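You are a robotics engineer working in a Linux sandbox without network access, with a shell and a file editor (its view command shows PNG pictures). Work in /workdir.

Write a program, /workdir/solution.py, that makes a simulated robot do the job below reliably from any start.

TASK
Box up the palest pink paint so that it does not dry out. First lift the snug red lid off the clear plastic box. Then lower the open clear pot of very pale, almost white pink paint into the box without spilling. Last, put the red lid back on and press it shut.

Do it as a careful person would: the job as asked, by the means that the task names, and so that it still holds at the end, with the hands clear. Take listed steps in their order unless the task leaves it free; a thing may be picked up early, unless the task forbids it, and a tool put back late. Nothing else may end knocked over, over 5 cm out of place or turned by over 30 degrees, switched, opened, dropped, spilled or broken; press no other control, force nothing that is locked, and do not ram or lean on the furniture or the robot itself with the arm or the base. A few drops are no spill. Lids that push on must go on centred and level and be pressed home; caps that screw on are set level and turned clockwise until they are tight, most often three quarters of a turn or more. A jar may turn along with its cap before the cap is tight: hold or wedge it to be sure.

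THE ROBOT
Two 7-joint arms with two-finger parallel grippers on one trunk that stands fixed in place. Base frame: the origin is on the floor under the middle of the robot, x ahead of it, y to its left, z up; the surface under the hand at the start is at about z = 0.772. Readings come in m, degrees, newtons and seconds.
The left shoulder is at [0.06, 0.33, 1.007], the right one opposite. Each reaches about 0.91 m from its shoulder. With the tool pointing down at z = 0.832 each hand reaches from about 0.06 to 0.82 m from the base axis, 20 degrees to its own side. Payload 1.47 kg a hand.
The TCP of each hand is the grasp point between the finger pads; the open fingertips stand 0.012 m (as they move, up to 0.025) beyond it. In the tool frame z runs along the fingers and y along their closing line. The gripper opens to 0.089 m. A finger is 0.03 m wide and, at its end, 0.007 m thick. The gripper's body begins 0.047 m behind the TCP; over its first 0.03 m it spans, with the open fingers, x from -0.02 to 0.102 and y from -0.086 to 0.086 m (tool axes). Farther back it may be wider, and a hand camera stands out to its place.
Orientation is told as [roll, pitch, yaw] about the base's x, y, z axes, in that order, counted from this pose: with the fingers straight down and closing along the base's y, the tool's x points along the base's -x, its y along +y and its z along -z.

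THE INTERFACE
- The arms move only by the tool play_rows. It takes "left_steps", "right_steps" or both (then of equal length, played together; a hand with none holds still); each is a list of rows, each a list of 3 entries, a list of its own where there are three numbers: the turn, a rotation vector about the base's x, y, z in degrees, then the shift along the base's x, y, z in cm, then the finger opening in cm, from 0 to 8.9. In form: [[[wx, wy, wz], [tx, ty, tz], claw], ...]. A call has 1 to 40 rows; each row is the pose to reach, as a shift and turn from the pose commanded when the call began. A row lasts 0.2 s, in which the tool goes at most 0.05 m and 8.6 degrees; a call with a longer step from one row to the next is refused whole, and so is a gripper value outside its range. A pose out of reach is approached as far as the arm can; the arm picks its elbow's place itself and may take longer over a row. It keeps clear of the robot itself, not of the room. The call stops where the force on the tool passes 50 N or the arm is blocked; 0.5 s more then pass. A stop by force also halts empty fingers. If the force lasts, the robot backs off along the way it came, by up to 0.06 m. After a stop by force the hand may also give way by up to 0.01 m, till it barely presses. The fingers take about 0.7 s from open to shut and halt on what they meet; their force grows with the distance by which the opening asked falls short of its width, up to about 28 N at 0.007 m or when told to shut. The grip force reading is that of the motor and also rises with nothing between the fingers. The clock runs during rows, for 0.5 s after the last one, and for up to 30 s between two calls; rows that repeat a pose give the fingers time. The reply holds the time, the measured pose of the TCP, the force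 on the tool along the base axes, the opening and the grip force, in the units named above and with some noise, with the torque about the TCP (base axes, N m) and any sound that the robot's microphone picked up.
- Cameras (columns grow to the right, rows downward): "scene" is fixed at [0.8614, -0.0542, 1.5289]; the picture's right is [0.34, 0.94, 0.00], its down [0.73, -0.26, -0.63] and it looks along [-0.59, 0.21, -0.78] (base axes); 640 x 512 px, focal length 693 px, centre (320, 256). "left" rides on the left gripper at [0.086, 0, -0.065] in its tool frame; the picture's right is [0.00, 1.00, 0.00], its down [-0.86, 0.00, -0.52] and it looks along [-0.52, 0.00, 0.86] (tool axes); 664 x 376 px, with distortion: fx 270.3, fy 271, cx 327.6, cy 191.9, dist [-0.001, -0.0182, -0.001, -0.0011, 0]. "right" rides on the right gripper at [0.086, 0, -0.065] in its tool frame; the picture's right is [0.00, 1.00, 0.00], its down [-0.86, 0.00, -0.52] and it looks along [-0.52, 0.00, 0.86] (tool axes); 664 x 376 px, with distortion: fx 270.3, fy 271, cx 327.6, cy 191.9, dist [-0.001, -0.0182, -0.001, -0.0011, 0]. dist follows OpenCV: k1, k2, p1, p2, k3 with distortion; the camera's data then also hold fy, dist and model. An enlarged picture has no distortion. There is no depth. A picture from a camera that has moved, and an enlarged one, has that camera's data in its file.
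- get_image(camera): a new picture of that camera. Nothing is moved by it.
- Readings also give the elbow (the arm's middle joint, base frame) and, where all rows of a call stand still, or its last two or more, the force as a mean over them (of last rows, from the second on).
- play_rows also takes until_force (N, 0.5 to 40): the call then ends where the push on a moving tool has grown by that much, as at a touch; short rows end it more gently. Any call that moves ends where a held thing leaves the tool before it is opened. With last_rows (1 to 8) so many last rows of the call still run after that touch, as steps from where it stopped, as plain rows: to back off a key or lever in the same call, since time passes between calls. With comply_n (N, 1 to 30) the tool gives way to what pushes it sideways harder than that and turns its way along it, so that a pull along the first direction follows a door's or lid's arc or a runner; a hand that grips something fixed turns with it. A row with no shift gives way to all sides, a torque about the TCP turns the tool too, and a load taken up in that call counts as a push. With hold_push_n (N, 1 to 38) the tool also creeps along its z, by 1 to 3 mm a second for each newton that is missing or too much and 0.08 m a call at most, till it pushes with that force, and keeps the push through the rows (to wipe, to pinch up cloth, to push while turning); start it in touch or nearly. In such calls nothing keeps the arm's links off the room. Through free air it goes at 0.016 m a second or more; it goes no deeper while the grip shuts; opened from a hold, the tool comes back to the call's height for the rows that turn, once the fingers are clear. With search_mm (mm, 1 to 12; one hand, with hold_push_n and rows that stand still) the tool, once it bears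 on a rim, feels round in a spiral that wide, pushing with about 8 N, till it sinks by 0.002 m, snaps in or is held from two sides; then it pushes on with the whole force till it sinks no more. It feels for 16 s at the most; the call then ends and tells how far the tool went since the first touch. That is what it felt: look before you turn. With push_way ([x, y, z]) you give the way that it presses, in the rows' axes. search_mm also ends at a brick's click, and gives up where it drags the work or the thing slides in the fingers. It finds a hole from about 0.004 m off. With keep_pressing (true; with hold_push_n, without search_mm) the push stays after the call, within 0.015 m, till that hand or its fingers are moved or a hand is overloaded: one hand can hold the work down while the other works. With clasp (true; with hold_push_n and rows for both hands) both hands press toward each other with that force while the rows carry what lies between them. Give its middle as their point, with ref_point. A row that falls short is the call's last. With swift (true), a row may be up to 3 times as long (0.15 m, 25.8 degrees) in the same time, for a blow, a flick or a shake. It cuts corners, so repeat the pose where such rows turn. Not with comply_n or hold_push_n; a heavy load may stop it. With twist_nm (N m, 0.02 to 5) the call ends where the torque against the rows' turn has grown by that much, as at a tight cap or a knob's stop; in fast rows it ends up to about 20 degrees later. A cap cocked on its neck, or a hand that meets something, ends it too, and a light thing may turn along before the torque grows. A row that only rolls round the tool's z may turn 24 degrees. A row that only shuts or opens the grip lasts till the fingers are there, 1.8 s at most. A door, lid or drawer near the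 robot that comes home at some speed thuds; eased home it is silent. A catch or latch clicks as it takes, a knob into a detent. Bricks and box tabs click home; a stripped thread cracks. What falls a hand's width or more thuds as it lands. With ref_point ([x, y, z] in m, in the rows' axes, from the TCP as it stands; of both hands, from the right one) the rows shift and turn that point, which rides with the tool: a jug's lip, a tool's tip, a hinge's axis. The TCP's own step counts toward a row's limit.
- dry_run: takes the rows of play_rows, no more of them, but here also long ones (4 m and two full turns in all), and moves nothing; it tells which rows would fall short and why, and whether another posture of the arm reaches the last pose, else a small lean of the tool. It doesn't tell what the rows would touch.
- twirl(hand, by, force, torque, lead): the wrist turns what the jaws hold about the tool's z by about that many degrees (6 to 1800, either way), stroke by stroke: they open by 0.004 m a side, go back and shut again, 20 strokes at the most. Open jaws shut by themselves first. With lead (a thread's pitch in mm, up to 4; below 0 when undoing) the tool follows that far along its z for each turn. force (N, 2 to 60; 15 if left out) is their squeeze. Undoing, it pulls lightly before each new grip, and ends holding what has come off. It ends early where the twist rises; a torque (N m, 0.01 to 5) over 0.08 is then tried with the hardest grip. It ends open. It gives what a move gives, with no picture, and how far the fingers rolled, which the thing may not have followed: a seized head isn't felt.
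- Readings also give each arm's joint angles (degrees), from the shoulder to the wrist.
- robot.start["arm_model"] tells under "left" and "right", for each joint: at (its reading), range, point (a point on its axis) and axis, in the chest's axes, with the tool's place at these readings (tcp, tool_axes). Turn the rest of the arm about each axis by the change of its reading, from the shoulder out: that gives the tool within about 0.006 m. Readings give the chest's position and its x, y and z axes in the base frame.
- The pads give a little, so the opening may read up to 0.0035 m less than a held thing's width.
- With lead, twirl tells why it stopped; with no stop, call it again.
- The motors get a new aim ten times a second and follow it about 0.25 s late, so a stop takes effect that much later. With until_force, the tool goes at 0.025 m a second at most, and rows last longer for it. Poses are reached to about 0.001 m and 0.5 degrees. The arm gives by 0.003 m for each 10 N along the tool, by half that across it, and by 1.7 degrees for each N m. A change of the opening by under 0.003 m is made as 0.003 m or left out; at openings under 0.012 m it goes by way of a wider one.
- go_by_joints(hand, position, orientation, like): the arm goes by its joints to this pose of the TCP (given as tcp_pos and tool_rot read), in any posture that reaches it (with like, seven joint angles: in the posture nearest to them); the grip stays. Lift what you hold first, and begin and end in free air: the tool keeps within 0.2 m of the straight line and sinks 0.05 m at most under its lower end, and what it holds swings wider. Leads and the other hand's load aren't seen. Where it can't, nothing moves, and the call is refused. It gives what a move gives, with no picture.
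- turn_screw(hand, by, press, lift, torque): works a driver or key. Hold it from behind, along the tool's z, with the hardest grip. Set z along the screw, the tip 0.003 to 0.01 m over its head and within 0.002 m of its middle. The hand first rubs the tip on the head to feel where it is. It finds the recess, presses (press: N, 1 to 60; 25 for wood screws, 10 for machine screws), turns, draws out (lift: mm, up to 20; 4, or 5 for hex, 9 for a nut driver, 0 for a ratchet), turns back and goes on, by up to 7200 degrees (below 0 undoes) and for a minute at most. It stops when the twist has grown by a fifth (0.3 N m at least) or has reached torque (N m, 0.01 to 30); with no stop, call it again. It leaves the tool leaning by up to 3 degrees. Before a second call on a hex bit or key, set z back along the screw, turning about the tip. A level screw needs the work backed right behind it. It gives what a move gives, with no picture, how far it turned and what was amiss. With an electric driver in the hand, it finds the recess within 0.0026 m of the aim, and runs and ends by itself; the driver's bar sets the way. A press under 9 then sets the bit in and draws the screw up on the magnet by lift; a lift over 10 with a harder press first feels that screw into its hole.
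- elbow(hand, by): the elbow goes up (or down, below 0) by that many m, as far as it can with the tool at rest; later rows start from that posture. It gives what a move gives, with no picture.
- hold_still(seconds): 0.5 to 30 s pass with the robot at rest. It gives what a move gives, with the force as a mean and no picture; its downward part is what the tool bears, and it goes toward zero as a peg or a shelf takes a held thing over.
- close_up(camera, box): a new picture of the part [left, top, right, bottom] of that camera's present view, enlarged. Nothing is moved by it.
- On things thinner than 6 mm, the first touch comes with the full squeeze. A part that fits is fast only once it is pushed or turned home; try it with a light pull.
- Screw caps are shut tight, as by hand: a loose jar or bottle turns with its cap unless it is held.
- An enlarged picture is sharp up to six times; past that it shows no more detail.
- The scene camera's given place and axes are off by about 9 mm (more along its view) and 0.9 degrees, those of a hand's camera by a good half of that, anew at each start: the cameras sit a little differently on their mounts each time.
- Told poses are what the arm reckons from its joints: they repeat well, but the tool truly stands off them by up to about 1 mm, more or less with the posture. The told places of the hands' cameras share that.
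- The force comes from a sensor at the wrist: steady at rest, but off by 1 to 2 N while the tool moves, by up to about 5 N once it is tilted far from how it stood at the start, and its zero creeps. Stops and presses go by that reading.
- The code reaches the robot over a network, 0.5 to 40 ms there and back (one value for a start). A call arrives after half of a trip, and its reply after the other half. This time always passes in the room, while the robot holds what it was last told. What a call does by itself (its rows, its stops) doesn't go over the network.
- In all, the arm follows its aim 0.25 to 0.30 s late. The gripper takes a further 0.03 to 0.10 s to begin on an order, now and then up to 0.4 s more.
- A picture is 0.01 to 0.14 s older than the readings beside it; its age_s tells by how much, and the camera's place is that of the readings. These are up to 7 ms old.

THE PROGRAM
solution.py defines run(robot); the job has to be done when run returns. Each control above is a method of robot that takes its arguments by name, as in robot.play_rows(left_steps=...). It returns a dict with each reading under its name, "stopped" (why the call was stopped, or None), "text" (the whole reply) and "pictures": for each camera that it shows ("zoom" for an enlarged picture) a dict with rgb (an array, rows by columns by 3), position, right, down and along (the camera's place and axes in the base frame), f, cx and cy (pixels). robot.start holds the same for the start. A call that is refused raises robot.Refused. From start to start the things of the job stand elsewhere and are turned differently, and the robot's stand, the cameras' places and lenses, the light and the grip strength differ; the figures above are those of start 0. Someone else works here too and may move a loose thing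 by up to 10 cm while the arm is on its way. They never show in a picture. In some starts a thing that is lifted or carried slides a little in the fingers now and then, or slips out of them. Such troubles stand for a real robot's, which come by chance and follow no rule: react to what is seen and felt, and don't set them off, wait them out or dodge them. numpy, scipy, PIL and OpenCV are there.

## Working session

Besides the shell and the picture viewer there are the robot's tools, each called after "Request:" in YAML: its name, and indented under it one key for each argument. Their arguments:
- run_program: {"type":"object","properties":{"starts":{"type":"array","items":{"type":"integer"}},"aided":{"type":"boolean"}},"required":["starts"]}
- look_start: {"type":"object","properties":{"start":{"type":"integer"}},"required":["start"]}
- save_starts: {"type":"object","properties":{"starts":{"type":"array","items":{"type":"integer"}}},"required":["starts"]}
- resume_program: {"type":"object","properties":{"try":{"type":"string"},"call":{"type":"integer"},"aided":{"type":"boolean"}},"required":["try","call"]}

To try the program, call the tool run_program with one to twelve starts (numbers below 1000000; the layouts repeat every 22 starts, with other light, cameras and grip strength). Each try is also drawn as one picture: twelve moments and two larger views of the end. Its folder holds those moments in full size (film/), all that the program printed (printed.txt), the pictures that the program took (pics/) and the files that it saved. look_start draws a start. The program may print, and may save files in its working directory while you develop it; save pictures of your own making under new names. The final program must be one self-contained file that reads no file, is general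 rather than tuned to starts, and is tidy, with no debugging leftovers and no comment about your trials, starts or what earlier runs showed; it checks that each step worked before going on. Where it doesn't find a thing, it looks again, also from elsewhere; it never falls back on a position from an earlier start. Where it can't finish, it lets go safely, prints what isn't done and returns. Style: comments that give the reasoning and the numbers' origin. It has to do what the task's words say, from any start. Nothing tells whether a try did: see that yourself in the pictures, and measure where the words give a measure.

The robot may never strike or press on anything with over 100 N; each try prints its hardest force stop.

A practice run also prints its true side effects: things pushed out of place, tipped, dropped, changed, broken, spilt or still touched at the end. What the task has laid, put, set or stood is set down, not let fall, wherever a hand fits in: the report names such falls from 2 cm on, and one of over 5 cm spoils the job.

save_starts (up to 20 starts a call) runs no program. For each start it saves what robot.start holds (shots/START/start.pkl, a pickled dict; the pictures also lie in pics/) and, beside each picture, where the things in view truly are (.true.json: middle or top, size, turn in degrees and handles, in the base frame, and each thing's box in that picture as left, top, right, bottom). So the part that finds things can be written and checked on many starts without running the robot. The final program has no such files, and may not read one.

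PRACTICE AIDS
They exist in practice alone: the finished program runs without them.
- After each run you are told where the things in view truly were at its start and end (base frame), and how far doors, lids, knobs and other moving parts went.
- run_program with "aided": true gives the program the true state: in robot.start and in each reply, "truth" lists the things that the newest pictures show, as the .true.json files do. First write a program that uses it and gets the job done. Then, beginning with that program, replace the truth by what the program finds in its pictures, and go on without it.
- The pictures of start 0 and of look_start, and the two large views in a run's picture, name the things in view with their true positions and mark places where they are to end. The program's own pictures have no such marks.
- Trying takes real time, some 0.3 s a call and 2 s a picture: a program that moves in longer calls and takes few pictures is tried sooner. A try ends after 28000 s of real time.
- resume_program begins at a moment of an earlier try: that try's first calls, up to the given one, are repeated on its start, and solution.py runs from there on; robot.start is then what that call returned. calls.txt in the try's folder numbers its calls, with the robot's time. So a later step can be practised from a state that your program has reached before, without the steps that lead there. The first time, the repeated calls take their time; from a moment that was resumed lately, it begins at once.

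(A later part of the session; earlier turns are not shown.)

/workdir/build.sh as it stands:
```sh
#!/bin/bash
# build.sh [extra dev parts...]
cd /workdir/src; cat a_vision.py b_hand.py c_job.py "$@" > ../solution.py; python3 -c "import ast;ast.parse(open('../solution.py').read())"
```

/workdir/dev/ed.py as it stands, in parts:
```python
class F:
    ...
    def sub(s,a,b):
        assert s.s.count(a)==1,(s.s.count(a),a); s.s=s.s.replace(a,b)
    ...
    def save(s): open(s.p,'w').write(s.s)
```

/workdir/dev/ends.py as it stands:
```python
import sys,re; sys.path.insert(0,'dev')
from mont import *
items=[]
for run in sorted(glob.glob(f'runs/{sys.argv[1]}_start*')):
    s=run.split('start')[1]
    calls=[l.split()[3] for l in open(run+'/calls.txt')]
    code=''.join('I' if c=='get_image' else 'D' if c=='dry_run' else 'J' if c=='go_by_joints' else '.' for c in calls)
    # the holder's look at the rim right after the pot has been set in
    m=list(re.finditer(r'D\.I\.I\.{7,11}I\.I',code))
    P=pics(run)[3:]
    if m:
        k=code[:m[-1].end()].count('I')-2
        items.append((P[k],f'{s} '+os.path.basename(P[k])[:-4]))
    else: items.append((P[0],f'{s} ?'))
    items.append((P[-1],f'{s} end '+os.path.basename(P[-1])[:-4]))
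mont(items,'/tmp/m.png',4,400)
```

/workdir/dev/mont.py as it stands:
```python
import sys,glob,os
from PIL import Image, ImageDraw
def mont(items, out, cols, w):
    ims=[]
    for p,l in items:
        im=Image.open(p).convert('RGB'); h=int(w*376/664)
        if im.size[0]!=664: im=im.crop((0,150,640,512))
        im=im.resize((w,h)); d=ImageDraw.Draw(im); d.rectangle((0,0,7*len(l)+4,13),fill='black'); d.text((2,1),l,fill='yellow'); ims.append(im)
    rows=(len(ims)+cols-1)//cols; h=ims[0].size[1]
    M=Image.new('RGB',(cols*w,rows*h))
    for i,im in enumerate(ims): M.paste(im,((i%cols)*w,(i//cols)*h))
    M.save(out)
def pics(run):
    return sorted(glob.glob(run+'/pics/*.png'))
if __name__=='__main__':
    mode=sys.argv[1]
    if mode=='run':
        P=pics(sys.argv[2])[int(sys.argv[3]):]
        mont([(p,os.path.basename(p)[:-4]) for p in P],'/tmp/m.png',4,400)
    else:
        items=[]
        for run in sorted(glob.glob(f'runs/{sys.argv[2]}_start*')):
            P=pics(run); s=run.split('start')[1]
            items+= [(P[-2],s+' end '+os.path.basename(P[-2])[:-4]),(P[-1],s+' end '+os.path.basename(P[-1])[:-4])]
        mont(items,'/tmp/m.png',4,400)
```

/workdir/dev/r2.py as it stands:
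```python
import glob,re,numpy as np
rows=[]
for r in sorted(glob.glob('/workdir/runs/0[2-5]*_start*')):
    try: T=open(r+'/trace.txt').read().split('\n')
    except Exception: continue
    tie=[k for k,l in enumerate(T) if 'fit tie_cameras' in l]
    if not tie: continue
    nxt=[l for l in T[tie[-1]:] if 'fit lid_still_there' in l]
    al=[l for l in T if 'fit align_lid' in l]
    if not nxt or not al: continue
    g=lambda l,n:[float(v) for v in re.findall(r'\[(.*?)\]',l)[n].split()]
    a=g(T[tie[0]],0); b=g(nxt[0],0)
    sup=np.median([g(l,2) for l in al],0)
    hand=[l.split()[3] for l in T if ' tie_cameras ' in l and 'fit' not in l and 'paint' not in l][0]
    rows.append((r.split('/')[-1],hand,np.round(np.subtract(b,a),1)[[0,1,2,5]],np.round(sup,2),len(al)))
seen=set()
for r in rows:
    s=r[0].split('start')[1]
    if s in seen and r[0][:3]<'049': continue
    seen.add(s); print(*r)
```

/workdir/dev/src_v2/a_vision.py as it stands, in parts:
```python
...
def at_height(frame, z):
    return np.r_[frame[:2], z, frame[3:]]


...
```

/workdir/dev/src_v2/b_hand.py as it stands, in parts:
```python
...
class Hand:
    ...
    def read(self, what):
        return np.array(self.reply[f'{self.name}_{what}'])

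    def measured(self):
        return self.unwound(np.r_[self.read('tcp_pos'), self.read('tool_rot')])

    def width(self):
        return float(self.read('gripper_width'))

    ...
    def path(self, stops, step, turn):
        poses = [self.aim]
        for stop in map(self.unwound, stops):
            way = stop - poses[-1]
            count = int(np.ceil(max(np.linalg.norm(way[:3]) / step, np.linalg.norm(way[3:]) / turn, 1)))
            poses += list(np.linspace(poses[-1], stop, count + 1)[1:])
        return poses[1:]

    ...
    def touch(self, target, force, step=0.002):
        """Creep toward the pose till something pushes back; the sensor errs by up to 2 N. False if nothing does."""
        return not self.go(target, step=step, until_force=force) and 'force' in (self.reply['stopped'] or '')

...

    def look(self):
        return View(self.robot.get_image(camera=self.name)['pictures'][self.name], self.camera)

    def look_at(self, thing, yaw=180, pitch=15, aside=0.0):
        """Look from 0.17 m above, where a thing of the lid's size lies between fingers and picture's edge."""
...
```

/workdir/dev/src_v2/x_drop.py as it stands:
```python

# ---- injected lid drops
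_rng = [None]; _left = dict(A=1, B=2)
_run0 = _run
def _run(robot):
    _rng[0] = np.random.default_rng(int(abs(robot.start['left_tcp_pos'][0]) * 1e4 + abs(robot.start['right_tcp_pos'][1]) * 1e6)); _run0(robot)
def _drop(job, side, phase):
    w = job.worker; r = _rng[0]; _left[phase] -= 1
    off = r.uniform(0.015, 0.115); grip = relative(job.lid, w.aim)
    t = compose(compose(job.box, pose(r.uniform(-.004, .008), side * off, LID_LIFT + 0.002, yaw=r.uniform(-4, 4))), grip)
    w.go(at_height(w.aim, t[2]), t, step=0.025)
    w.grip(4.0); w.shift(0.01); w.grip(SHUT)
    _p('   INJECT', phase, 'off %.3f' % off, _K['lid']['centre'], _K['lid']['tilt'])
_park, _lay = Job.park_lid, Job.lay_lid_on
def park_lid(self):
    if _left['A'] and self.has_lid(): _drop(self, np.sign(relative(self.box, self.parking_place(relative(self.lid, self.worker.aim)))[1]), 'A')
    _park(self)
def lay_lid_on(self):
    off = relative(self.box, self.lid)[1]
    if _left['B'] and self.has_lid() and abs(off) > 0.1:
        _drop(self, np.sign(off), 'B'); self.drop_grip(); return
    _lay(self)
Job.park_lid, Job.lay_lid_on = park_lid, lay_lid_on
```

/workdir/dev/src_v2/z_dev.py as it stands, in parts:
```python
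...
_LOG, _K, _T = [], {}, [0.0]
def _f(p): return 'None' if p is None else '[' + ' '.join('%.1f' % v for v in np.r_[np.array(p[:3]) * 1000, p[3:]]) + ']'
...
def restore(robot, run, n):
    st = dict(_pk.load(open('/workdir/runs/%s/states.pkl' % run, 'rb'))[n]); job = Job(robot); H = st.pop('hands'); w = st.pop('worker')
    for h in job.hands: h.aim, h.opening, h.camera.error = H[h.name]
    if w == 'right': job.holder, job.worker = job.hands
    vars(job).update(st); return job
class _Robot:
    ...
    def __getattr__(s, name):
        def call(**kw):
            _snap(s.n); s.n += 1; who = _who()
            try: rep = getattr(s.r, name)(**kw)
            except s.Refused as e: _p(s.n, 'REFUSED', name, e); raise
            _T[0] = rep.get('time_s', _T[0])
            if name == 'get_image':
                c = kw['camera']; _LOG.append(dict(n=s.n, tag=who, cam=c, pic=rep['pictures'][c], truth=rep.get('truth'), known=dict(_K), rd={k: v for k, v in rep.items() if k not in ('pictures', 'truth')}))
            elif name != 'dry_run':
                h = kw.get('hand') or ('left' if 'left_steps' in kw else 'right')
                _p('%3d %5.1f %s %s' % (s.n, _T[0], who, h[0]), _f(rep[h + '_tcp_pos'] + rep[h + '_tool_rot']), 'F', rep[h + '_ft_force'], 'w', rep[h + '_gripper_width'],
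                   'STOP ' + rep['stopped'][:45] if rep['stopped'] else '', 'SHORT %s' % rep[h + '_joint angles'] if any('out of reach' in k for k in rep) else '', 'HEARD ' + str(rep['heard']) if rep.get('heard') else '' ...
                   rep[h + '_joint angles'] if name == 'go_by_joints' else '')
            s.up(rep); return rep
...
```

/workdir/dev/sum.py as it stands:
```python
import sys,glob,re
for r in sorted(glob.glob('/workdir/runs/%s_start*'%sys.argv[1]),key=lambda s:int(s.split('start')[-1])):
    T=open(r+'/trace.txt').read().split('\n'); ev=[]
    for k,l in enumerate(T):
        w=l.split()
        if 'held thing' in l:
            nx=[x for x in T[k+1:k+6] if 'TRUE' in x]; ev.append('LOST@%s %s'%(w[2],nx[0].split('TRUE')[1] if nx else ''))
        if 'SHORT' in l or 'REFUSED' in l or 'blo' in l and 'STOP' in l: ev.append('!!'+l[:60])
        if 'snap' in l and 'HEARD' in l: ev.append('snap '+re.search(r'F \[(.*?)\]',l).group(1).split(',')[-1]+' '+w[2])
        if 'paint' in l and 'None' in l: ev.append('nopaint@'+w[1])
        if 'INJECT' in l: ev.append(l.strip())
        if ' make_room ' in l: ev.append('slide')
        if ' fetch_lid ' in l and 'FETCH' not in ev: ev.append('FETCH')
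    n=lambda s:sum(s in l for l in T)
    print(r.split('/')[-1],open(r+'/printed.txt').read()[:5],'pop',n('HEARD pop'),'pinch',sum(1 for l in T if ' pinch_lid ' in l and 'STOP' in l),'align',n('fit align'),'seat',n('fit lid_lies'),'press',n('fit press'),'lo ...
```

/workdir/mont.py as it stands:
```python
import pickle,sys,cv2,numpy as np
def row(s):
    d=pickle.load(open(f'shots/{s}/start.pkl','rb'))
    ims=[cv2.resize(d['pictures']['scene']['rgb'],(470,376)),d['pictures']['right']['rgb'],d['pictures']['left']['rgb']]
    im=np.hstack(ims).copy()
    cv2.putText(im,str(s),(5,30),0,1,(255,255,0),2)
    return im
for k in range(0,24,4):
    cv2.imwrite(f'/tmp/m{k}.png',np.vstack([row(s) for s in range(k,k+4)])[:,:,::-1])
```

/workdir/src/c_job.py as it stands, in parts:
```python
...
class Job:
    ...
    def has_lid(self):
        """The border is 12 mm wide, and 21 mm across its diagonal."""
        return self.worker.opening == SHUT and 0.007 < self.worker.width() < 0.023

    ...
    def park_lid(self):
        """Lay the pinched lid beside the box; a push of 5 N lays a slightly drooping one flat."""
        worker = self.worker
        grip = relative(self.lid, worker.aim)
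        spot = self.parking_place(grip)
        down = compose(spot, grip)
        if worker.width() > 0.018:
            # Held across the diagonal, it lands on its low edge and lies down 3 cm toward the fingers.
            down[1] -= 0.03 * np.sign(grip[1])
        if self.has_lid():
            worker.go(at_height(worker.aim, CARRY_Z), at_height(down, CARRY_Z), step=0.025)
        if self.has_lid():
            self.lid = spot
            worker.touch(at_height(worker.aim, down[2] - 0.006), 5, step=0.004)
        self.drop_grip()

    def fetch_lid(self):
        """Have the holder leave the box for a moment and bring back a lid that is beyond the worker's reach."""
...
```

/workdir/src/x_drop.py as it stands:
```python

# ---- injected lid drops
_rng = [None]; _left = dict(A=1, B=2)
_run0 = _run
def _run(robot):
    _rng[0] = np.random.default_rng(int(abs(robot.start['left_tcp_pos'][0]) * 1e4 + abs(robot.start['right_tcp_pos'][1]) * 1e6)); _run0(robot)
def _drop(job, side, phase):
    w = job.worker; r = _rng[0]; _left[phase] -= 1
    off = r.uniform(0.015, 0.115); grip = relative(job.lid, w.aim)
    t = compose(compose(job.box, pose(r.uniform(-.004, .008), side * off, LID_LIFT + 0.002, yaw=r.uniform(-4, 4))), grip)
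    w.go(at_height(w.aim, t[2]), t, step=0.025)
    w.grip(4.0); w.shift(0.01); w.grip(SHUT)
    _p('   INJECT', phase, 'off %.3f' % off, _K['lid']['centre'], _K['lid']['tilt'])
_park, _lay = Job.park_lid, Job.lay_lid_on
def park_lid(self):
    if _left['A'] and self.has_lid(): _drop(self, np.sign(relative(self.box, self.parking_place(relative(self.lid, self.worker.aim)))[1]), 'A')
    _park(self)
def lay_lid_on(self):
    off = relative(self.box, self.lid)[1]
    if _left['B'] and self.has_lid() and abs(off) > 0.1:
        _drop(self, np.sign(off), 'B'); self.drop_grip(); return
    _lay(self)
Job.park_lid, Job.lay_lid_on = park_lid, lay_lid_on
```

```bash
cd /workdir && python3 - <<'E'
import sys; sys.path.insert(0,'dev')
from ed import F
f=F('b_hand.py')
f.sub('''    def look(self):
''','''    def look(self):
        """Take a picture at rest: it is older than its readings, and a move leaves the arm swaying by up to 2 mm."""
        self.reply = self.robot.hold_still(seconds=0.5)
''')
f.save()
f=F('z_dev.py')
f.sub("elif name != 'dry_run':","elif name not in ('dry_run', 'hold_still'):")
f.save()
E
sed -i "s/calls=\[l.split()\[3\] for l in open(run+'\/calls.txt')\]/calls=[l.split()[3] for l in open(run+'\/calls.txt') if 'hold_still' not in l]/" dev/ends.py; grep -n "calls=" dev/ends.py
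cat > src/x_res.py <<'E'

def _run(robot):
    job = restore(robot, '052_start10', 69); w = job.worker
    w.look(); job.holder.look()
    for z in np.arange(0.874, 0.812, -0.008):
        hit = w.touch(at_height(w.aim, z), 5, step=0.004)
        print('z %.3f' % z, hit, w.reply['stopped'], _f(w.measured()), w.read('ft_force'), w.width(), _K['lid']['centre'], _K['lid']['yaw'], _K['lid']['tilt'])
        w.look()
        if hit: break
E
./build.sh z_dev.py x_res.py
```

```text
6:    calls=[l.split()[3] for l in open(run+'/calls.txt') if 'hold_still' not in l]
```

Request:
resume_program:
  try: "052_start10"
  call: 69
  aided: true

```text
start 10: the program ran to its end; ended at 101 s after 13 calls; force stops 0; side effects: lid box is still touched; picture: runs/055_start10/film.png
truly, at the start (base frame, m): odds box middle [0.48, 0.0, 0.802], turned 0.0 degrees; pot of pale pink paint middle [0.584, 0.161, 0.799], turned -112.0 degrees; lid middle [0.48, 0.0, 0.831], turned 0.0 degrees
truly, at the end (base frame, m): odds box middle [0.481, 0.001, 0.802], turned -1.0 degrees; pot of pale pink paint middle [0.584, 0.161, 0.799], turned -112.0 degrees; lid middle [0.485, -0.179, 0.785], turned 1.0 degrees; pot of violet paint middle [0.727, -0.045, 0.799], turned -143.0 degrees; rinse jar middle [0.71, -0.295, 0.822], turned -90.0 degrees; pot of violet paint middle [0.721, 0.119, 0.799], turned -139.0 degrees; pot of violet paint middle [0.808, -0.133, 0.799], turned 28.0 degrees; pot of purple paint middle [0.803, -0.042, 0.799], turned -141.0 degrees; pot of violet paint middle [0.781, 0.062, 0.855], turned -121.0 degrees; pot lid middle [0.781, 0.061, 0.822], turned -125.0 degrees; pot of violet paint middle [0.781, 0.061, 0.799], turned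 -125.0 degrees; pot of pink paint middle [0.87, -0.177, 0.855], turned -134.0 degrees; pot lid middle [0.87, -0.177, 0.822], turned 28.0 degrees; pot of violet paint middle [0.798, 0.136, 0.799], turned -137.0 degrees; pot of pink paint middle [0.87, -0.177, 0.799], turned 28.0 degrees; pot of purple paint middle [0.885, -0.101, 0.799], turned -140.0 degrees
z 0.874 False None [478.8 -121.2 873.8 -0.2 3.5 179.4] [-0.5  0.3 -0.1] 0.0201 [0.481, -0.152, 0.823] -1.0 45
z 0.866 False None [479.0 -120.9 865.9 -0.2 3.5 179.4] [-0.4  0.2 -0.4] 0.0201 [0.482, -0.152, 0.815] -1.0 44
z 0.858 True stopped in row 3 (left hand): the force on the tool changed by as much as was asked; the commanded pose now lies on the row's line, as far along as the tool got [479.1 -120.7 863.4 0.0 3.5 179.3] [-1.1  0.  -0.2] 0.0009 [0.483, -0.182, 0.794] 1.0 12
t 101.1
```

```bash
cd /workdir && cat > src/x_res.py <<'E'

def _run(robot):
    print(robot.start['stopped']); print(robot.start['text'][:1500])
    robot.get_image(camera='left'); robot.get_image(camera='right')
E
./build.sh z_dev.py x_res.py
```

```text
(no output)
```

Request:
resume_program:
  try: "052_start10"
  call: 70
  aided: true

```text
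start 10: the program ran to its end; ended at 97 s after 2 calls; force stops 1, the hardest at 50 N; side effects: lid box is still touched; lid box/cap is still touched; picture: runs/056_start10/film.png
truly, at the start (base frame, m): odds box middle [0.48, 0.0, 0.802], turned 0.0 degrees; pot of pale pink paint middle [0.584, 0.161, 0.799], turned -112.0 degrees; lid middle [0.48, 0.0, 0.831], turned 0.0 degrees
truly, at the end (base frame, m): odds box middle [0.481, 0.001, 0.802], turned -1.0 degrees; pot of pale pink paint middle [0.584, 0.161, 0.799], turned -112.0 degrees; lid middle [0.462, -0.164, 0.787], turned -30.0 degrees; pot of violet paint middle [0.727, -0.045, 0.799], turned -143.0 degrees; rinse jar middle [0.71, -0.295, 0.822], turned -90.0 degrees; pot of violet paint middle [0.721, 0.119, 0.799], turned -139.0 degrees; pot of violet paint middle [0.808, -0.133, 0.799], turned 28.0 degrees; pot of purple paint middle [0.803, -0.042, 0.799], turned -141.0 degrees; pot lid middle [0.781, 0.061, 0.822], turned -125.0 degrees; pot of violet paint middle [0.781, 0.061, 0.799], turned -125.0 degrees; pot of violet paint middle [0.781, 0.062, 0.855], turned -121.0 degrees; pot lid middle [0.87, -0.177, 0.822], turned 28.0 degrees; pot of pink paint middle [0.87, -0.177, 0.799], turned 28.0 degrees; pot of pink paint middle [0.87, -0.177, 0.855], turned -134.0 degrees; pot of violet paint middle [0.798, 0.136, 0.799], turned -137.0 degrees; pot of purple paint middle [0.885, -0.101, 0.799], turned -140.0 degrees
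stopped in row 20 (left hand): the force on the tool passed its limit at 50 N (the readings are from after the stop); the commanded pose is now the measured one
time_s: 96.5
left_tcp_pos: [0.4793, -0.1216, 0.8173]
left_tool_rot: [0.2, 3.4, 179.4]
left_ft_force: [-1.1, 0.1, 2.5]
left_wrist_torque: [-0.02, 0.02, -0.01]
left_gripper_width: 0.0009
left_grasp_force: 0.1
left_joint angles: [27.3, 38.9, 25.6, 92.0, -23.3, 51.8, 61.3]
left_elbow: [0.2462, 0.2088, 1.205]
right_tcp_pos: [0.4218, 0.0019, 0.7996]
right_tool_rot: [-0.7, 68.2, 178.9]
right_ft_force: [-0.5, 1.2, -1.0]
right_wrist_torque: [-0.06, -0.18, -0.15]
right_gripper_width: 0.0789
right_grasp_force: 28.1
right_joint angles: [58.9, 22.9, 3.8, 138.3, -109.0, 62.1, 160.5]
right_elbow: [0.1411, -0.1891, 1.2569]
left joints allow a turn about the tool's z of: [250.0, -140.0]
chest position: [-0.0002, 0.0001, 1.0068]
chest axes: [[1.0, 0.0, 0.0001], [0.0, 1.0, -0.0001], [-0.0001, 0.0001, 1.0]]
stops so far: 1, the hardest at 50 N
stopped in row 20 (left hand): the force on the tool passed its limit at 50 N (the readings are from after the stop); the commanded pose is now the measured one
t 0.0
```

```bash
cd /workdir && python3 - <<'E'
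import sys; sys.path.insert(0,'dev')
from ed import F
f=F('c_job.py')
f.sub('''            self.lid = spot
            worker.touch(at_height(worker.aim, down[2] - 0.006), 5, step=0.004)
''','''            self.lid = spot
        for rise in (0.015, -0.006):    # in two steps, lest fingers that have lost the lid come down on it
            if not self.has_lid() or worker.touch(at_height(worker.aim, down[2] + rise), 5, step=0.004):
                break
''')
f.save()
E
./build.sh z_dev.py x_drop.py
```

```text
(no output)
```

Request:
run_program:
  starts: [3,10,18,47,66,67]
  aided: true

```text
start 3: the program ran to its end; ended at 277 s after 241 calls; force stops 0; side effects: none; picture: runs/057_start3/film.png
truly, at the start (base frame, m): odds box middle [0.58, 0.0, 0.802], turned 0.0 degrees; pot of pale pink paint middle [0.635, -0.114, 0.799], turned -95.0 degrees; lid middle [0.58, 0.0, 0.831], turned 0.0 degrees
truly, at the end (base frame, m): odds box middle [0.579, 0.0, 0.802], turned 0.0 degrees; pot of pale pink paint middle [0.591, 0.0, 0.803], turned -95.0 degrees; lid middle [0.579, 0.0, 0.831], turned 0.0 degrees; pot of violet paint middle [0.827, -0.045, 0.799], turned -143.0 degrees; rinse jar middle [0.81, -0.295, 0.822], turned -90.0 degrees; pot of violet paint middle [0.821, 0.119, 0.799], turned -139.0 degrees; pot of violet paint middle [0.881, 0.062, 0.855], turned -121.0 degrees; pot lid middle [0.881, 0.061, 0.822], turned -125.0 degrees; canvas middle [0.835, -0.45, 0.78], turned -88.0 degrees; pot of violet paint middle [0.881, 0.061, 0.799], turned -125.0 degrees
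Done: the pot is in the box and the lid is shut.
t 277.4

start 10: the program ran to its end; ended at 263 s after 217 calls; force stops 0; side effects: none; picture: runs/057_start10/film.png
truly, at the start (base frame, m): odds box middle [0.48, 0.0, 0.802], turned 0.0 degrees; pot of pale pink paint middle [0.584, 0.161, 0.799], turned -112.0 degrees; lid middle [0.48, 0.0, 0.831], turned 0.0 degrees
truly, at the end (base frame, m): odds box middle [0.481, 0.001, 0.802], turned 0.0 degrees; pot of pale pink paint middle [0.492, -0.002, 0.803], turned -112.0 degrees; lid middle [0.481, 0.001, 0.831], turned 0.0 degrees; finished canvas middle [0.52, 0.43, 0.756], turned -99.0 degrees; pot of cobalt paint middle [0.681, 0.436, 0.775], turned -131.0 degrees; pot of cobalt paint middle [0.767, 0.351, 0.775], turned -141.0 degrees; pot of violet paint middle [0.727, -0.045, 0.799], turned -143.0 degrees; pot of cobalt paint middle [0.763, 0.437, 0.775], turned -109.0 degrees; pot of violet paint middle [0.721, 0.119, 0.799], turned -139.0 degrees; cup of sky blue paint middle [0.749, 0.533, 0.775], turned -126.0 degrees; pot of violet paint middle [0.781, 0.062, 0.855], turned -121.0 degrees; pot lid middle [0.781, 0.061, 0.822], turned -125.0 degrees; pot of violet paint middle [0.781, 0.061, 0.799], turned -125.0 degrees; sheet of paper middle [0.5, 0.69, 0.748], its own corners [[0.421, 0.791, 0.748], [0.432, 0.581, 0.749], [0.58, 0.589, 0.748], [0.569, 0.799, 0.748]], 100% lying open
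Done: the pot is in the box and the lid is shut.
t 263.2

start 18: the program ran to its end; ended at 290 s after 246 calls; force stops 0; side effects: none; picture: runs/057_start18/film.png
truly, at the start (base frame, m): odds box middle [0.48, 0.0, 0.802], turned 0.0 degrees; pot of pale pink paint middle [0.59, 0.168, 0.799], turned -154.0 degrees; lid middle [0.48, 0.0, 0.831], turned 0.0 degrees
truly, at the end (base frame, m): odds box middle [0.481, 0.001, 0.802], turned -1.0 degrees; lid middle [0.481, 0.001, 0.831], turned -1.0 degrees; finished canvas middle [0.52, 0.43, 0.756], turned -99.0 degrees; pot of cobalt paint middle [0.681, 0.436, 0.775], turned -131.0 degrees; pot of cobalt paint middle [0.767, 0.351, 0.775], turned -141.0 degrees; pot of violet paint middle [0.727, -0.045, 0.799], turned -143.0 degrees; pot of cobalt paint middle [0.763, 0.437, 0.775], turned -109.0 degrees; pot of violet paint middle [0.721, 0.119, 0.799], turned -139.0 degrees; cup of sky blue paint middle [0.749, 0.533, 0.775], turned -126.0 degrees; pot of violet paint middle [0.781, 0.062, 0.855], turned -121.0 degrees; pot lid middle [0.781, 0.061, 0.822], turned -125.0 degrees; pot of violet paint middle [0.781, 0.061, 0.799], turned -125.0 degrees; sheet of paper middle [0.5, 0.69, 0.748], its own corners [[0.421, 0.791, 0.748], [0.432, 0.581, 0.749], [0.58, 0.589, 0.748], [0.569, 0.799, 0.748]], 100% lying open
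Done: the pot is in the box and the lid is shut.
t 290.3

start 47: the program ran to its end; ended at 238 s after 196 calls; force stops 0; side effects: none; picture: runs/057_start47/film.png
truly, at the start (base frame, m): odds box middle [0.58, 0.0, 0.802], turned 0.0 degrees; pot of pale pink paint middle [0.635, -0.114, 0.799], turned -95.0 degrees; lid middle [0.58, 0.0, 0.831], turned 0.0 degrees
truly, at the end (base frame, m): odds box middle [0.579, -0.001, 0.802], turned 0.0 degrees; lid middle [0.579, -0.001, 0.831], turned 0.0 degrees; pot of violet paint middle [0.827, -0.045, 0.799], turned -143.0 degrees; rinse jar middle [0.81, -0.295, 0.822], turned -90.0 degrees; pot of violet paint middle [0.821, 0.119, 0.799], turned -139.0 degrees; pot of violet paint middle [0.881, 0.062, 0.855], turned -121.0 degrees; pot lid middle [0.881, 0.061, 0.822], turned -125.0 degrees; canvas middle [0.835, -0.45, 0.78], turned -88.0 degrees; pot of violet paint middle [0.881, 0.061, 0.799], turned -125.0 degrees
Done: the pot is in the box and the lid is shut.
t 238.3

start 66: the program ran to its end; ended at 291 s after 259 calls; force stops 0; side effects: none; picture: runs/057_start66/film.png
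truly, at the start (base frame, m): odds box middle [0.48, 0.05, 0.802], turned 0.0 degrees; pot of pale pink paint middle [0.59, 0.218, 0.799], turned 125.0 degrees; lid middle [0.48, 0.05, 0.831], turned 0.0 degrees; finished canvas middle [0.52, 0.48, 0.756], turned -99.0 degrees; pot of violet paint middle [0.721, 0.169, 0.799], turned -139.0 degrees; rinse jar middle [0.71, -0.245, 0.822], turned -90.0 degrees
truly, at the end (base frame, m): odds box middle [0.48, 0.049, 0.802], turned 0.0 degrees; lid middle [0.48, 0.049, 0.831], turned 0.0 degrees; finished canvas middle [0.52, 0.48, 0.756], turned -99.0 degrees; pot of cobalt paint middle [0.681, 0.486, 0.775], turned -131.0 degrees; pot of violet paint middle [0.721, 0.169, 0.799], turned -139.0 degrees; pot of cobalt paint middle [0.767, 0.401, 0.775], turned -141.0 degrees; pot of violet paint middle [0.727, 0.005, 0.799], turned -143.0 degrees; pot of cobalt paint middle [0.763, 0.487, 0.775], turned -109.0 degrees; pot of violet paint middle [0.781, 0.112, 0.855], turned -121.0 degrees; pot of violet paint middle [0.798, 0.186, 0.799], turned -137.0 degrees; cup of sky blue paint middle [0.749, 0.583, 0.775], turned -126.0 degrees; pot lid middle [0.781, 0.111, 0.822], turned -125.0 degrees; pot of violet paint middle [0.781, 0.111, 0.799], turned -125.0 degrees
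Done: the pot is in the box and the lid is shut.
t 291.1

start 67: the program ran to its end; ended at 276 s after 236 calls; force stops 0; side effects: none; picture: runs/057_start67/film.png
truly, at the start (base frame, m): odds box middle [0.53, -0.05, 0.802], turned 0.0 degrees; pot of pale pink paint middle [0.661, -0.171, 0.799], turned -147.0 degrees; lid middle [0.53, -0.05, 0.831], turned 0.0 degrees
truly, at the end (base frame, m): odds box middle [0.531, -0.051, 0.802], turned 0.0 degrees; pot of pale pink paint middle [0.54, -0.052, 0.803], turned -147.0 degrees; lid middle [0.531, -0.051, 0.831], turned 0.0 degrees; rinse jar middle [0.76, -0.345, 0.822], turned -90.0 degrees; pot of violet paint middle [0.777, -0.095, 0.799], turned -143.0 degrees; pot of violet paint middle [0.771, 0.069, 0.799], turned -139.0 degrees; canvas middle [0.785, -0.5, 0.78], turned -88.0 degrees; pot of violet paint middle [0.831, 0.012, 0.855], turned -121.0 degrees; pot lid middle [0.831, 0.011, 0.822], turned -125.0 degrees; pot of violet paint middle [0.831, 0.011, 0.799], turned -125.0 degrees
Done: the pot is in the box and the lid is shut.
t 275.8
```

```bash
cd /workdir; python3 dev/sum.py 057 | cut -c1-420; python3 dev/r2.py | grep "^057"; ./build.sh; md5sum solution.py; cp solution.py dev/final_v3.py; awk 'length>120' solution.py; python3 -m pyflakes solution.py 2>&1 | head; diff dev/final_v2.py solution.py
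```

```text
057_start3 Done: pop 1 pinch 4 align 3 seat 3 press 1 locate 10 ['INJECT A off 0.099 [0.585, 0.102, 0.785] 3', 'slide', 'INJECT B off 0.055 [0.583, 0.035, 0.814] 47', 'INJECT B off 0.065 [0.584, 0.039, 0.812] 44', 'snap  19.7 press_lid']
057_start10 Done: pop 1 pinch 5 align 2 seat 3 press 1 locate 8 ['INJECT A off 0.056 [0.487, -0.073, 0.812] 43', 'LOST@pinch_lid  lid [0.486, -0.076, 0.814] yaw 3.0 tilt 38', 'INJECT B off 0.113 [0.477, -0.103, 0.785] 3', 'slide', 'INJECT B off 0.102 [0.488, -0.084, 0.785] 3', 'slide', 'snap  23.5 press_lid']
057_start18 Done: pop 1 pinch 5 align 3 seat 3 press 1 locate 11 ['INJECT A off 0.051 [0.491, -0.064, 0.813] 47', 'LOST@park_lid  lid [0.492, -0.199, 0.786] yaw -17.0 tilt 3', 'INJECT B off 0.085 [0.488, -0.078, 0.811] 41', 'LOST@pinch_lid  lid [0.49, -0.081, 0.811] yaw 3.0 tilt 39', 'INJECT B off 0.109 [0.489, -0.108, 0.785] 3', 'slide', 'snap  32.6 press_lid']
057_start47 Done: pop 1 pinch 4 align 2 seat 3 press 1 locate 6 ['INJECT A off 0.102 [0.588, 0.104, 0.785] 3', 'slide', 'INJECT B off 0.108 [0.594, 0.089, 0.785] 3', 'slide', 'INJECT B off 0.096 [0.595, 0.07, 0.785] 3', 'slide', 'snap  27.6 press_lid']
057_start66 Done: pop 1 pinch 4 align 3 seat 3 press 1 locate 11 ['INJECT A off 0.052 [0.486, -0.022, 0.812] 44', 'INJECT B off 0.035 [0.481, -0.017, 0.814] 48', 'INJECT B off 0.041 [0.488, -0.017, 0.813] 46', 'snap  31.9 press_lid']
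057_start67 Done: pop 1 pinch 6 align 2 seat 3 press 1 locate 10 ['INJECT A off 0.079 [0.542, 0.03, 0.81] 40', 'LOST@pinch_lid  lid [0.543, 0.032, 0.813] yaw -4.0 tilt 35', 'LOST@lay_lid_on  lid [0.533, 0.069, 0.785] yaw 1.0 tilt 3', 'INJECT B off 0.056 [0.533, 0.069, 0.785] 3', 'slide', 'INJECT B off 0.027 [0.532, -0.033, 0.835] 18', 'LOST@park_lid  lid [0.525, 0.085, 0.787] yaw 0.0 tilt 4', 'snap  21.8 press_lid']
057_start10 l [-0.1  0.3 -0.2  0. ] [0.8  0.67] 2
057_start18 l [-0.3  0.1  0.2  0.1] [0.68 0.77] 3
057_start3 r [ 0.2 -0.3 -0.5 -0.1] [0.71 0.64] 3
057_start47 r [-0.4  0.  -0.2  0. ] [0.74 0.71] 2
057_start66 l [-0.1  0.3 -0.3  0. ] [0.67 0.75] 3
057_start67 r [-0.3  0.  -0.3 -0.1] [0.74 0.78] 2
6112118fde56b51c5b30053914379470  solution.py
python3.13: No module named pyflakes
410a411,412
>         """Take a picture at rest: it is older than its readings, and a move leaves the arm swaying by up to 2 mm."""
>         self.reply = self.robot.hold_still(seconds=0.5)
639a642
>         edge = compose(self.lid, pose(along, side * BORDER_Y))
642d644
<             edge = compose(self.lid, pose(along, side * BORDER_Y))
644c646,649
<         return compose(self.lid, pose(along, side * BORDER_Y, FINGERS_ON_LID_Z, yaw=180))
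---
>         # On the rim, the lid's high side may rock down at a touch; slanting fingers would then shut above it.
>         if side * edge[3] > 0:
>             edge[3] = 0
>         return compose(edge, pose(z=FINGERS_ON_LID_Z, yaw=180))
669c674
<         # The fingers feel for the top of a lid that lies flat; a leaning one would give way.
---
>         # The fingers feel for the lid's top. A leaning lid would give way, and one on the rim rocks down by 11 mm.
672c677
<         elif not worker.touch(grip - pose(z=0.008), 2.2):
---
>         elif not worker.touch(grip - pose(z=0.014), 2.2):
678c683
<         if self.lid_leans():
---
>         if tilt(relative(self.lid, grip)) > 4:      # the pinch has turned the lid square to the fingers
726c731,733
<             worker.touch(at_height(worker.aim, down[2] - 0.006), 5, step=0.004)
---
>         for rise in (0.015, -0.006):    # in two steps, lest fingers that have lost the lid come down on it
>             if not self.has_lid() or worker.touch(at_height(worker.aim, down[2] + rise), 5, step=0.004):
>                 break
```

Request:
run_program:
  starts: [3300,3301,3302,3303,3304,3305,3306,3307,3308,3309,3310]
  aided: false

```text
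start 3300: the program ran to its end; ended at 192 s after 160 calls; force stops 0; side effects: none; picture: runs/058_start3300/film.png
truly, at the start (base frame, m): odds box middle [0.48, 0.05, 0.802], turned 0.0 degrees; pot of pale pink paint middle [0.59, 0.218, 0.799], turned 125.0 degrees; lid middle [0.48, 0.05, 0.831], turned 0.0 degrees; finished canvas middle [0.52, 0.48, 0.756], turned -99.0 degrees; pot of violet paint middle [0.721, 0.169, 0.799], turned -139.0 degrees; pot of cobalt paint middle [0.681, 0.486, 0.775], turned -131.0 degrees
truly, at the end (base frame, m): odds box middle [0.48, 0.049, 0.802], turned 0.0 degrees; lid middle [0.48, 0.049, 0.831], turned 0.0 degrees; finished canvas middle [0.52, 0.48, 0.756], turned -99.0 degrees; pot of cobalt paint middle [0.681, 0.486, 0.775], turned -131.0 degrees; pot of violet paint middle [0.721, 0.169, 0.799], turned -139.0 degrees; pot of cobalt paint middle [0.767, 0.401, 0.775], turned -141.0 degrees; pot of violet paint middle [0.727, 0.005, 0.799], turned -143.0 degrees; pot of cobalt paint middle [0.763, 0.487, 0.775], turned -109.0 degrees; pot of violet paint middle [0.781, 0.112, 0.855], turned -121.0 degrees; pot of violet paint middle [0.798, 0.186, 0.799], turned -137.0 degrees; cup of sky blue paint middle [0.749, 0.583, 0.775], turned -126.0 degrees; pot lid middle [0.781, 0.111, 0.822], turned -125.0 degrees; pot of violet paint middle [0.781, 0.111, 0.799], turned -125.0 degrees
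Done: the pot is in the box and the lid is shut.

start 3301: the program ran to its end; ended at 196 s after 165 calls; force stops 0; side effects: none; picture: runs/058_start3301/film.png
truly, at the start (base frame, m): odds box middle [0.53, -0.05, 0.802], turned 0.0 degrees; pot of pale pink paint middle [0.661, -0.171, 0.799], turned -147.0 degrees; lid middle [0.53, -0.05, 0.831], turned 0.0 degrees
truly, at the end (base frame, m): odds box middle [0.531, -0.052, 0.802], turned 0.0 degrees; lid middle [0.531, -0.052, 0.831], turned 0.0 degrees; rinse jar middle [0.76, -0.345, 0.822], turned -90.0 degrees; pot of violet paint middle [0.777, -0.095, 0.799], turned -143.0 degrees; pot of violet paint middle [0.771, 0.069, 0.799], turned -139.0 degrees; canvas middle [0.785, -0.5, 0.78], turned -88.0 degrees; pot of violet paint middle [0.831, 0.012, 0.855], turned -121.0 degrees; pot lid middle [0.831, 0.011, 0.822], turned -125.0 degrees; pot of violet paint middle [0.831, 0.011, 0.799], turned -125.0 degrees
Done: the pot is in the box and the lid is shut.

start 3302: the program ran to its end; ended at 179 s after 139 calls; force stops 0; side effects: none; picture: runs/058_start3302/film.png
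truly, at the start (base frame, m): odds box middle [0.53, -0.05, 0.802], turned 0.0 degrees; pot of pale pink paint middle [0.679, -0.132, 0.799], turned 1.0 degrees; lid middle [0.53, -0.05, 0.831], turned 0.0 degrees; rinse jar middle [0.76, -0.345, 0.822], turned -90.0 degrees
truly, at the end (base frame, m): odds box middle [0.53, -0.051, 0.802], turned 0.0 degrees; pot of pale pink paint middle [0.541, -0.05, 0.803], turned 91.0 degrees; lid middle [0.53, -0.051, 0.831], turned 1.0 degrees; rinse jar middle [0.76, -0.345, 0.822], turned -90.0 degrees; pot of violet paint middle [0.777, -0.095, 0.799], turned -143.0 degrees; pot of violet paint middle [0.771, 0.069, 0.799], turned -139.0 degrees; canvas middle [0.785, -0.5, 0.78], turned -88.0 degrees; pot of violet paint middle [0.831, 0.012, 0.855], turned -121.0 degrees; pot lid middle [0.831, 0.011, 0.822], turned -125.0 degrees; pot of violet paint middle [0.831, 0.011, 0.799], turned -125.0 degrees
Done: the pot is in the box and the lid is shut.

start 3303: the program ran to its end; ended at 175 s after 135 calls; force stops 0; side effects: none; picture: runs/058_start3303/film.png
truly, at the start (base frame, m): odds box middle [0.58, 0.0, 0.802], turned 0.0 degrees; pot of pale pink paint middle [0.635, -0.114, 0.799], turned -95.0 degrees; lid middle [0.58, 0.0, 0.831], turned 0.0 degrees
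truly, at the end (base frame, m): odds box middle [0.581, 0.0, 0.802], turned 0.0 degrees; lid middle [0.581, 0.0, 0.831], turned 0.0 degrees; pot of violet paint middle [0.827, -0.045, 0.799], turned -143.0 degrees; rinse jar middle [0.81, -0.295, 0.822], turned -90.0 degrees; pot of violet paint middle [0.821, 0.119, 0.799], turned -139.0 degrees; pot of violet paint middle [0.881, 0.062, 0.855], turned -121.0 degrees; pot lid middle [0.881, 0.061, 0.822], turned -125.0 degrees; canvas middle [0.835, -0.45, 0.78], turned -88.0 degrees; pot of violet paint middle [0.881, 0.061, 0.799], turned -125.0 degrees
Done: the pot is in the box and the lid is shut.

start 3304: the program ran to its end; ended at 173 s after 134 calls; force stops 0; side effects: none; picture: runs/058_start3304/film.png
truly, at the start (base frame, m): odds box middle [0.58, 0.0, 0.802], turned 0.0 degrees; pot of pale pink paint middle [0.67, 0.111, 0.799], turned 0.0 degrees; lid middle [0.58, 0.0, 0.831], turned 0.0 degrees
truly, at the end (base frame, m): odds box middle [0.58, -0.001, 0.802], turned 0.0 degrees; pot of pale pink paint middle [0.593, -0.002, 0.803], turned 0.0 degrees; lid middle [0.58, -0.001, 0.831], turned 0.0 degrees; finished canvas middle [0.62, 0.43, 0.756], turned -99.0 degrees; pot of violet paint middle [0.827, -0.045, 0.799], turned -143.0 degrees; pot of violet paint middle [0.821, 0.119, 0.799], turned -139.0 degrees; pot of cobalt paint middle [0.781, 0.436, 0.775], turned -131.0 degrees; pot of violet paint middle [0.881, 0.062, 0.855], turned -121.0 degrees; pot lid middle [0.881, 0.061, 0.822], turned -125.0 degrees; pot of violet paint middle [0.881, 0.061, 0.799], turned -125.0 degrees
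Done: the pot is in the box and the lid is shut.

start 3305: the program ran to its end; ended at 174 s after 140 calls; force stops 0; side effects: none; picture: runs/058_start3305/film.png
truly, at the start (base frame, m): odds box middle [0.53, 0.0, 0.802], turned 0.0 degrees; pot of pale pink paint middle [0.67, -0.013, 0.799], turned 1.0 degrees; lid middle [0.53, 0.0, 0.831], turned 0.0 degrees; pot of violet paint middle [0.771, 0.119, 0.799], turned -139.0 degrees; finished canvas middle [0.57, 0.43, 0.756], turned -99.0 degrees
truly, at the end (base frame, m): odds box middle [0.53, -0.001, 0.802], turned 0.0 degrees; lid middle [0.53, -0.001, 0.831], turned 0.0 degrees; rinse jar middle [0.76, -0.295, 0.822], turned -90.0 degrees; pot of violet paint middle [0.777, -0.045, 0.799], turned -143.0 degrees; pot of violet paint middle [0.771, 0.119, 0.799], turned -139.0 degrees; canvas middle [0.785, -0.45, 0.78], turned -88.0 degrees; pot of violet paint middle [0.831, 0.062, 0.855], turned -121.0 degrees; pot lid middle [0.831, 0.061, 0.822], turned -125.0 degrees; pot of violet paint middle [0.831, 0.061, 0.799], turned -125.0 degrees
Done: the pot is in the box and the lid is shut.

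start 3306: the program ran to its end; ended at 246 s after 219 calls; force stops 0; side effects: none; picture: runs/058_start3306/film.png
truly, at the start (base frame, m): odds box middle [0.48, -0.05, 0.802], turned 0.0 degrees; pot of pale pink paint middle [0.558, 0.06, 0.799], turned 139.0 degrees; lid middle [0.48, -0.05, 0.831], turned 0.0 degrees; finished canvas middle [0.52, 0.38, 0.756], turned -99.0 degrees; pot of violet paint middle [0.721, 0.069, 0.799], turned -139.0 degrees; pot of violet paint middle [0.781, 0.012, 0.855], turned -121.0 degrees; pot of cobalt paint middle [0.681, 0.386, 0.775], turned -131.0 degrees; pot lid middle [0.781, 0.011, 0.822], turned -125.0 degrees
truly, at the end (base frame, m): odds box middle [0.48, -0.051, 0.802], turned 0.0 degrees; lid middle [0.48, -0.051, 0.831], turned 0.0 degrees; finished canvas middle [0.52, 0.38, 0.756], turned -99.0 degrees; pot of cobalt paint middle [0.681, 0.386, 0.775], turned -131.0 degrees; pot of cobalt paint middle [0.763, 0.387, 0.775], turned -109.0 degrees; pot of cobalt paint middle [0.767, 0.302, 0.775], turned -141.0 degrees; pot of violet paint middle [0.727, -0.095, 0.799], turned -143.0 degrees; cup of sky blue paint middle [0.749, 0.483, 0.775], turned -126.0 degrees; pot of violet paint middle [0.721, 0.069, 0.799], turned -139.0 degrees; sheet of paper middle [0.5, 0.64, 0.748], its own corners [[0.421, 0.741, 0.748], [0.432, 0.531, 0.749], [0.579, 0.539, 0.748], [0.568, 0.749, 0.748]], 100% lying open; pot of violet paint middle [0.781, 0.012, 0.855], turned -121.0 degrees; cup of sky blue paint middle [0.808, 0.569, 0.831], turned -121.0 degrees; pot lid middle [0.781, 0.011, 0.822], turned -125.0 degrees; cup of sky blue paint middle [0.824, 0.473, 0.775], turned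 -124.0 degrees; pot of violet paint middle [0.781, 0.011, 0.799], turned -125.0 degrees; cup lid middle [0.808, 0.568, 0.801], turned 49.0 degrees
Done: the pot is in the box and the lid is shut.

start 3307: the program ran to its end; ended at 175 s after 135 calls; force stops 0; side effects: none; picture: runs/058_start3307/film.png
truly, at the start (base frame, m): odds box middle [0.48, 0.0, 0.802], turned 0.0 degrees; pot of pale pink paint middle [0.573, 0.203, 0.799], turned -14.0 degrees; lid middle [0.48, 0.0, 0.831], turned 0.0 degrees
truly, at the end (base frame, m): odds box middle [0.481, -0.001, 0.802], turned 0.0 degrees; lid middle [0.481, -0.001, 0.831], turned 0.0 degrees; finished canvas middle [0.52, 0.43, 0.756], turned -99.0 degrees; pot of cobalt paint middle [0.681, 0.436, 0.775], turned -131.0 degrees; pot of cobalt paint middle [0.767, 0.351, 0.775], turned -141.0 degrees; pot of violet paint middle [0.727, -0.045, 0.799], turned -143.0 degrees; pot of cobalt paint middle [0.763, 0.437, 0.775], turned -109.0 degrees; pot of violet paint middle [0.721, 0.119, 0.799], turned -139.0 degrees; cup of sky blue paint middle [0.749, 0.533, 0.775], turned -126.0 degrees; pot of violet paint middle [0.781, 0.062, 0.855], turned -121.0 degrees; pot lid middle [0.781, 0.061, 0.822], turned -125.0 degrees; pot of violet paint middle [0.781, 0.061, 0.799], turned -125.0 degrees; sheet of paper middle [0.5, 0.69, 0.748], its own corners [[0.421, 0.791, 0.748], [0.432, 0.581, 0.749], [0.58, 0.589, 0.748], [0.569, 0.799, 0.748]], 100% lying open
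Done: the pot is in the box and the lid is shut.

start 3308: the program ran to its end; ended at 178 s after 141 calls; force stops 0; side effects: none; picture: runs/058_start3308/film.png
truly, at the start (base frame, m): odds box middle [0.48, 0.0, 0.802], turned 0.0 degrees; pot of pale pink paint middle [0.573, 0.15, 0.799], turned -51.0 degrees; lid middle [0.48, 0.0, 0.831], turned 0.0 degrees; finished canvas middle [0.52, 0.43, 0.756], turned -99.0 degrees; pot of violet paint middle [0.721, 0.119, 0.799], turned -139.0 degrees; pot of violet paint middle [0.781, 0.062, 0.855], turned -121.0 degrees; pot of cobalt paint middle [0.681, 0.436, 0.775], turned -131.0 degrees
truly, at the end (base frame, m): odds box middle [0.481, 0.0, 0.802], turned 0.0 degrees; lid middle [0.481, 0.0, 0.831], turned 0.0 degrees; finished canvas middle [0.52, 0.43, 0.756], turned -99.0 degrees; pot of cobalt paint middle [0.681, 0.436, 0.775], turned -131.0 degrees; pot of cobalt paint middle [0.767, 0.351, 0.775], turned -141.0 degrees; pot of violet paint middle [0.727, -0.045, 0.799], turned -143.0 degrees; pot of cobalt paint middle [0.763, 0.437, 0.775], turned -109.0 degrees; pot of violet paint middle [0.721, 0.119, 0.799], turned -139.0 degrees; cup of sky blue paint middle [0.749, 0.533, 0.775], turned -126.0 degrees; pot of violet paint middle [0.781, 0.062, 0.855], turned -121.0 degrees; pot lid middle [0.781, 0.061, 0.822], turned -125.0 degrees; pot of violet paint middle [0.781, 0.061, 0.799], turned -125.0 degrees; sheet of paper middle [0.5, 0.69, 0.748], its own corners [[0.421, 0.791, 0.748], [0.432, 0.581, 0.749], [0.58, 0.589, 0.748], [0.569, 0.799, 0.748]], 100% lying open
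Done: the pot is in the box and the lid is shut.

start 3309: the program ran to its end; ended at 180 s after 139 calls; force stops 0; side effects: none; picture: runs/058_start3309/film.png
truly, at the start (base frame, m): odds box middle [0.48, 0.0, 0.802], turned 0.0 degrees; pot of pale pink paint middle [0.521, 0.14, 0.799], turned 106.0 degrees; lid middle [0.48, 0.0, 0.831], turned 0.0 degrees
truly, at the end (base frame, m): lid middle [0.48, 0.0, 0.831], turned 0.0 degrees; finished canvas middle [0.52, 0.43, 0.756], turned -99.0 degrees; pot of cobalt paint middle [0.681, 0.436, 0.775], turned -131.0 degrees; pot of cobalt paint middle [0.767, 0.352, 0.775], turned -141.0 degrees; pot of violet paint middle [0.727, -0.045, 0.799], turned -143.0 degrees; pot of cobalt paint middle [0.763, 0.437, 0.775], turned -109.0 degrees; pot of violet paint middle [0.721, 0.119, 0.799], turned -139.0 degrees; cup of sky blue paint middle [0.749, 0.533, 0.775], turned -126.0 degrees; pot of violet paint middle [0.781, 0.062, 0.855], turned -121.0 degrees; pot lid middle [0.781, 0.061, 0.822], turned -125.0 degrees; pot of violet paint middle [0.781, 0.061, 0.799], turned -125.0 degrees; sheet of paper middle [0.5, 0.69, 0.748], its own corners [[0.421, 0.791, 0.748], [0.432, 0.581, 0.749], [0.579, 0.589, 0.748], [0.568, 0.799, 0.748]], 100% lying open
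Done: the pot is in the box and the lid is shut.

start 3310: the program ran to its end; ended at 173 s after 135 calls; force stops 0; side effects: none; picture: runs/058_start3310/film.png
truly, at the start (base frame, m): odds box middle [0.48, 0.0, 0.802], turned 0.0 degrees; pot of pale pink paint middle [0.584, 0.161, 0.799], turned -112.0 degrees; lid middle [0.48, 0.0, 0.831], turned 0.0 degrees
truly, at the end (base frame, m): odds box middle [0.481, 0.001, 0.802], turned 0.0 degrees; lid middle [0.481, 0.001, 0.831], turned 0.0 degrees; finished canvas middle [0.52, 0.43, 0.756], turned -99.0 degrees; pot of cobalt paint middle [0.681, 0.436, 0.775], turned -131.0 degrees; pot of cobalt paint middle [0.767, 0.351, 0.775], turned -141.0 degrees; pot of violet paint middle [0.727, -0.045, 0.799], turned -143.0 degrees; pot of cobalt paint middle [0.763, 0.437, 0.775], turned -109.0 degrees; pot of violet paint middle [0.721, 0.119, 0.799], turned -139.0 degrees; cup of sky blue paint middle [0.749, 0.533, 0.775], turned -126.0 degrees; pot of violet paint middle [0.781, 0.062, 0.855], turned -121.0 degrees; pot lid middle [0.781, 0.061, 0.822], turned -125.0 degrees; pot of violet paint middle [0.781, 0.061, 0.799], turned -125.0 degrees; sheet of paper middle [0.5, 0.69, 0.748], its own corners [[0.421, 0.791, 0.748], [0.432, 0.581, 0.749], [0.58, 0.589, 0.748], [0.569, 0.799, 0.748]], 100% lying open
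Done: the pot is in the box and the lid is shut.
```

```bash
cd /workdir && python3 dev/ends.py 058 && python3 - <<'E'
import glob
for run in sorted(glob.glob('runs/058_start*')):
    calls=[l.split()[3] for l in open(run+'/calls.txt') if 'hold_still' not in l]
    print(run[-4:],''.join('I' if c=='get_image' else 'D' if c=='dry_run' else 'J' if c=='go_by_joints' else '.' for c in calls))
E
```

```text
3300 JJI.I.I.IJ.I.I.IJ.IJ.I.I..I.I.IID.I.................IID.I.I........I.ID.I..........II.ID.I.........II.II.II...II......II.J...
3301 JJI.I.I.IJ.I.I.IJ.IJ.I.I..I.I.IID.I.................IID.I.I........I.ID.I..........II.I.ID.I.........II.II.II...II........II.J...
3302 JJI.IJ.I.I.IJ.I.I.IJ.IJ.I.I..I.I.IID.I.................IID.I.I........I.ID.I.........II.II...II.......II.J...
3303 JJI.I.I.IJ.I.I.IJ.IJ.I.I..I.I.IID.I.................IID.I.I.......I.ID.I.........II.II...II........II.J...
3304 JJI.I.I.IJ.I.I.IJ.IJ.I.I..I.I.IID.I.................IID.I.I.......I.ID.I.........II.II...II.......II.J...
3305 JJI.I.I.IJ.I.I.IJ.IJ.I.I..I.I.IID.I.................IID.I.I........I.ID.I.........II.II.II...II.......II.J...
3306 JJI.I.I.IJ.I.I.IJ.IJ.I.I..I.I.IID.I.................IID.I.I.......I.ID.I.........II.II...II.ID.I..........ID.I.........II.II.II...II.ID.I.........II.II...II.......II.J...
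3307 JJI.I.I.IJ.I.I.IJ.IJ.I.I..I.I.IID.I.................IID.I.I........I.ID.I.........II.II...II.......II.J...
3308 JJI.I.I.IJ.I.I.IJ.IJ.I.I..I.I.IID.I.................IID.I.I........I.ID.I.........II.II.II...II........II.J...
3309 JJI.I.I.IJ.I.I.IJ.IJ.I.I..I.I.IID.I.................IID.I.I.......I.ID.I.........II.II.II...II.......II.J...
3310 JJI.I.I.IJ.I.I.IJ.IJ.I.I..I.I.IID.I.................IID.I.I........I.ID.I.........II.II...II.......II.J...
```

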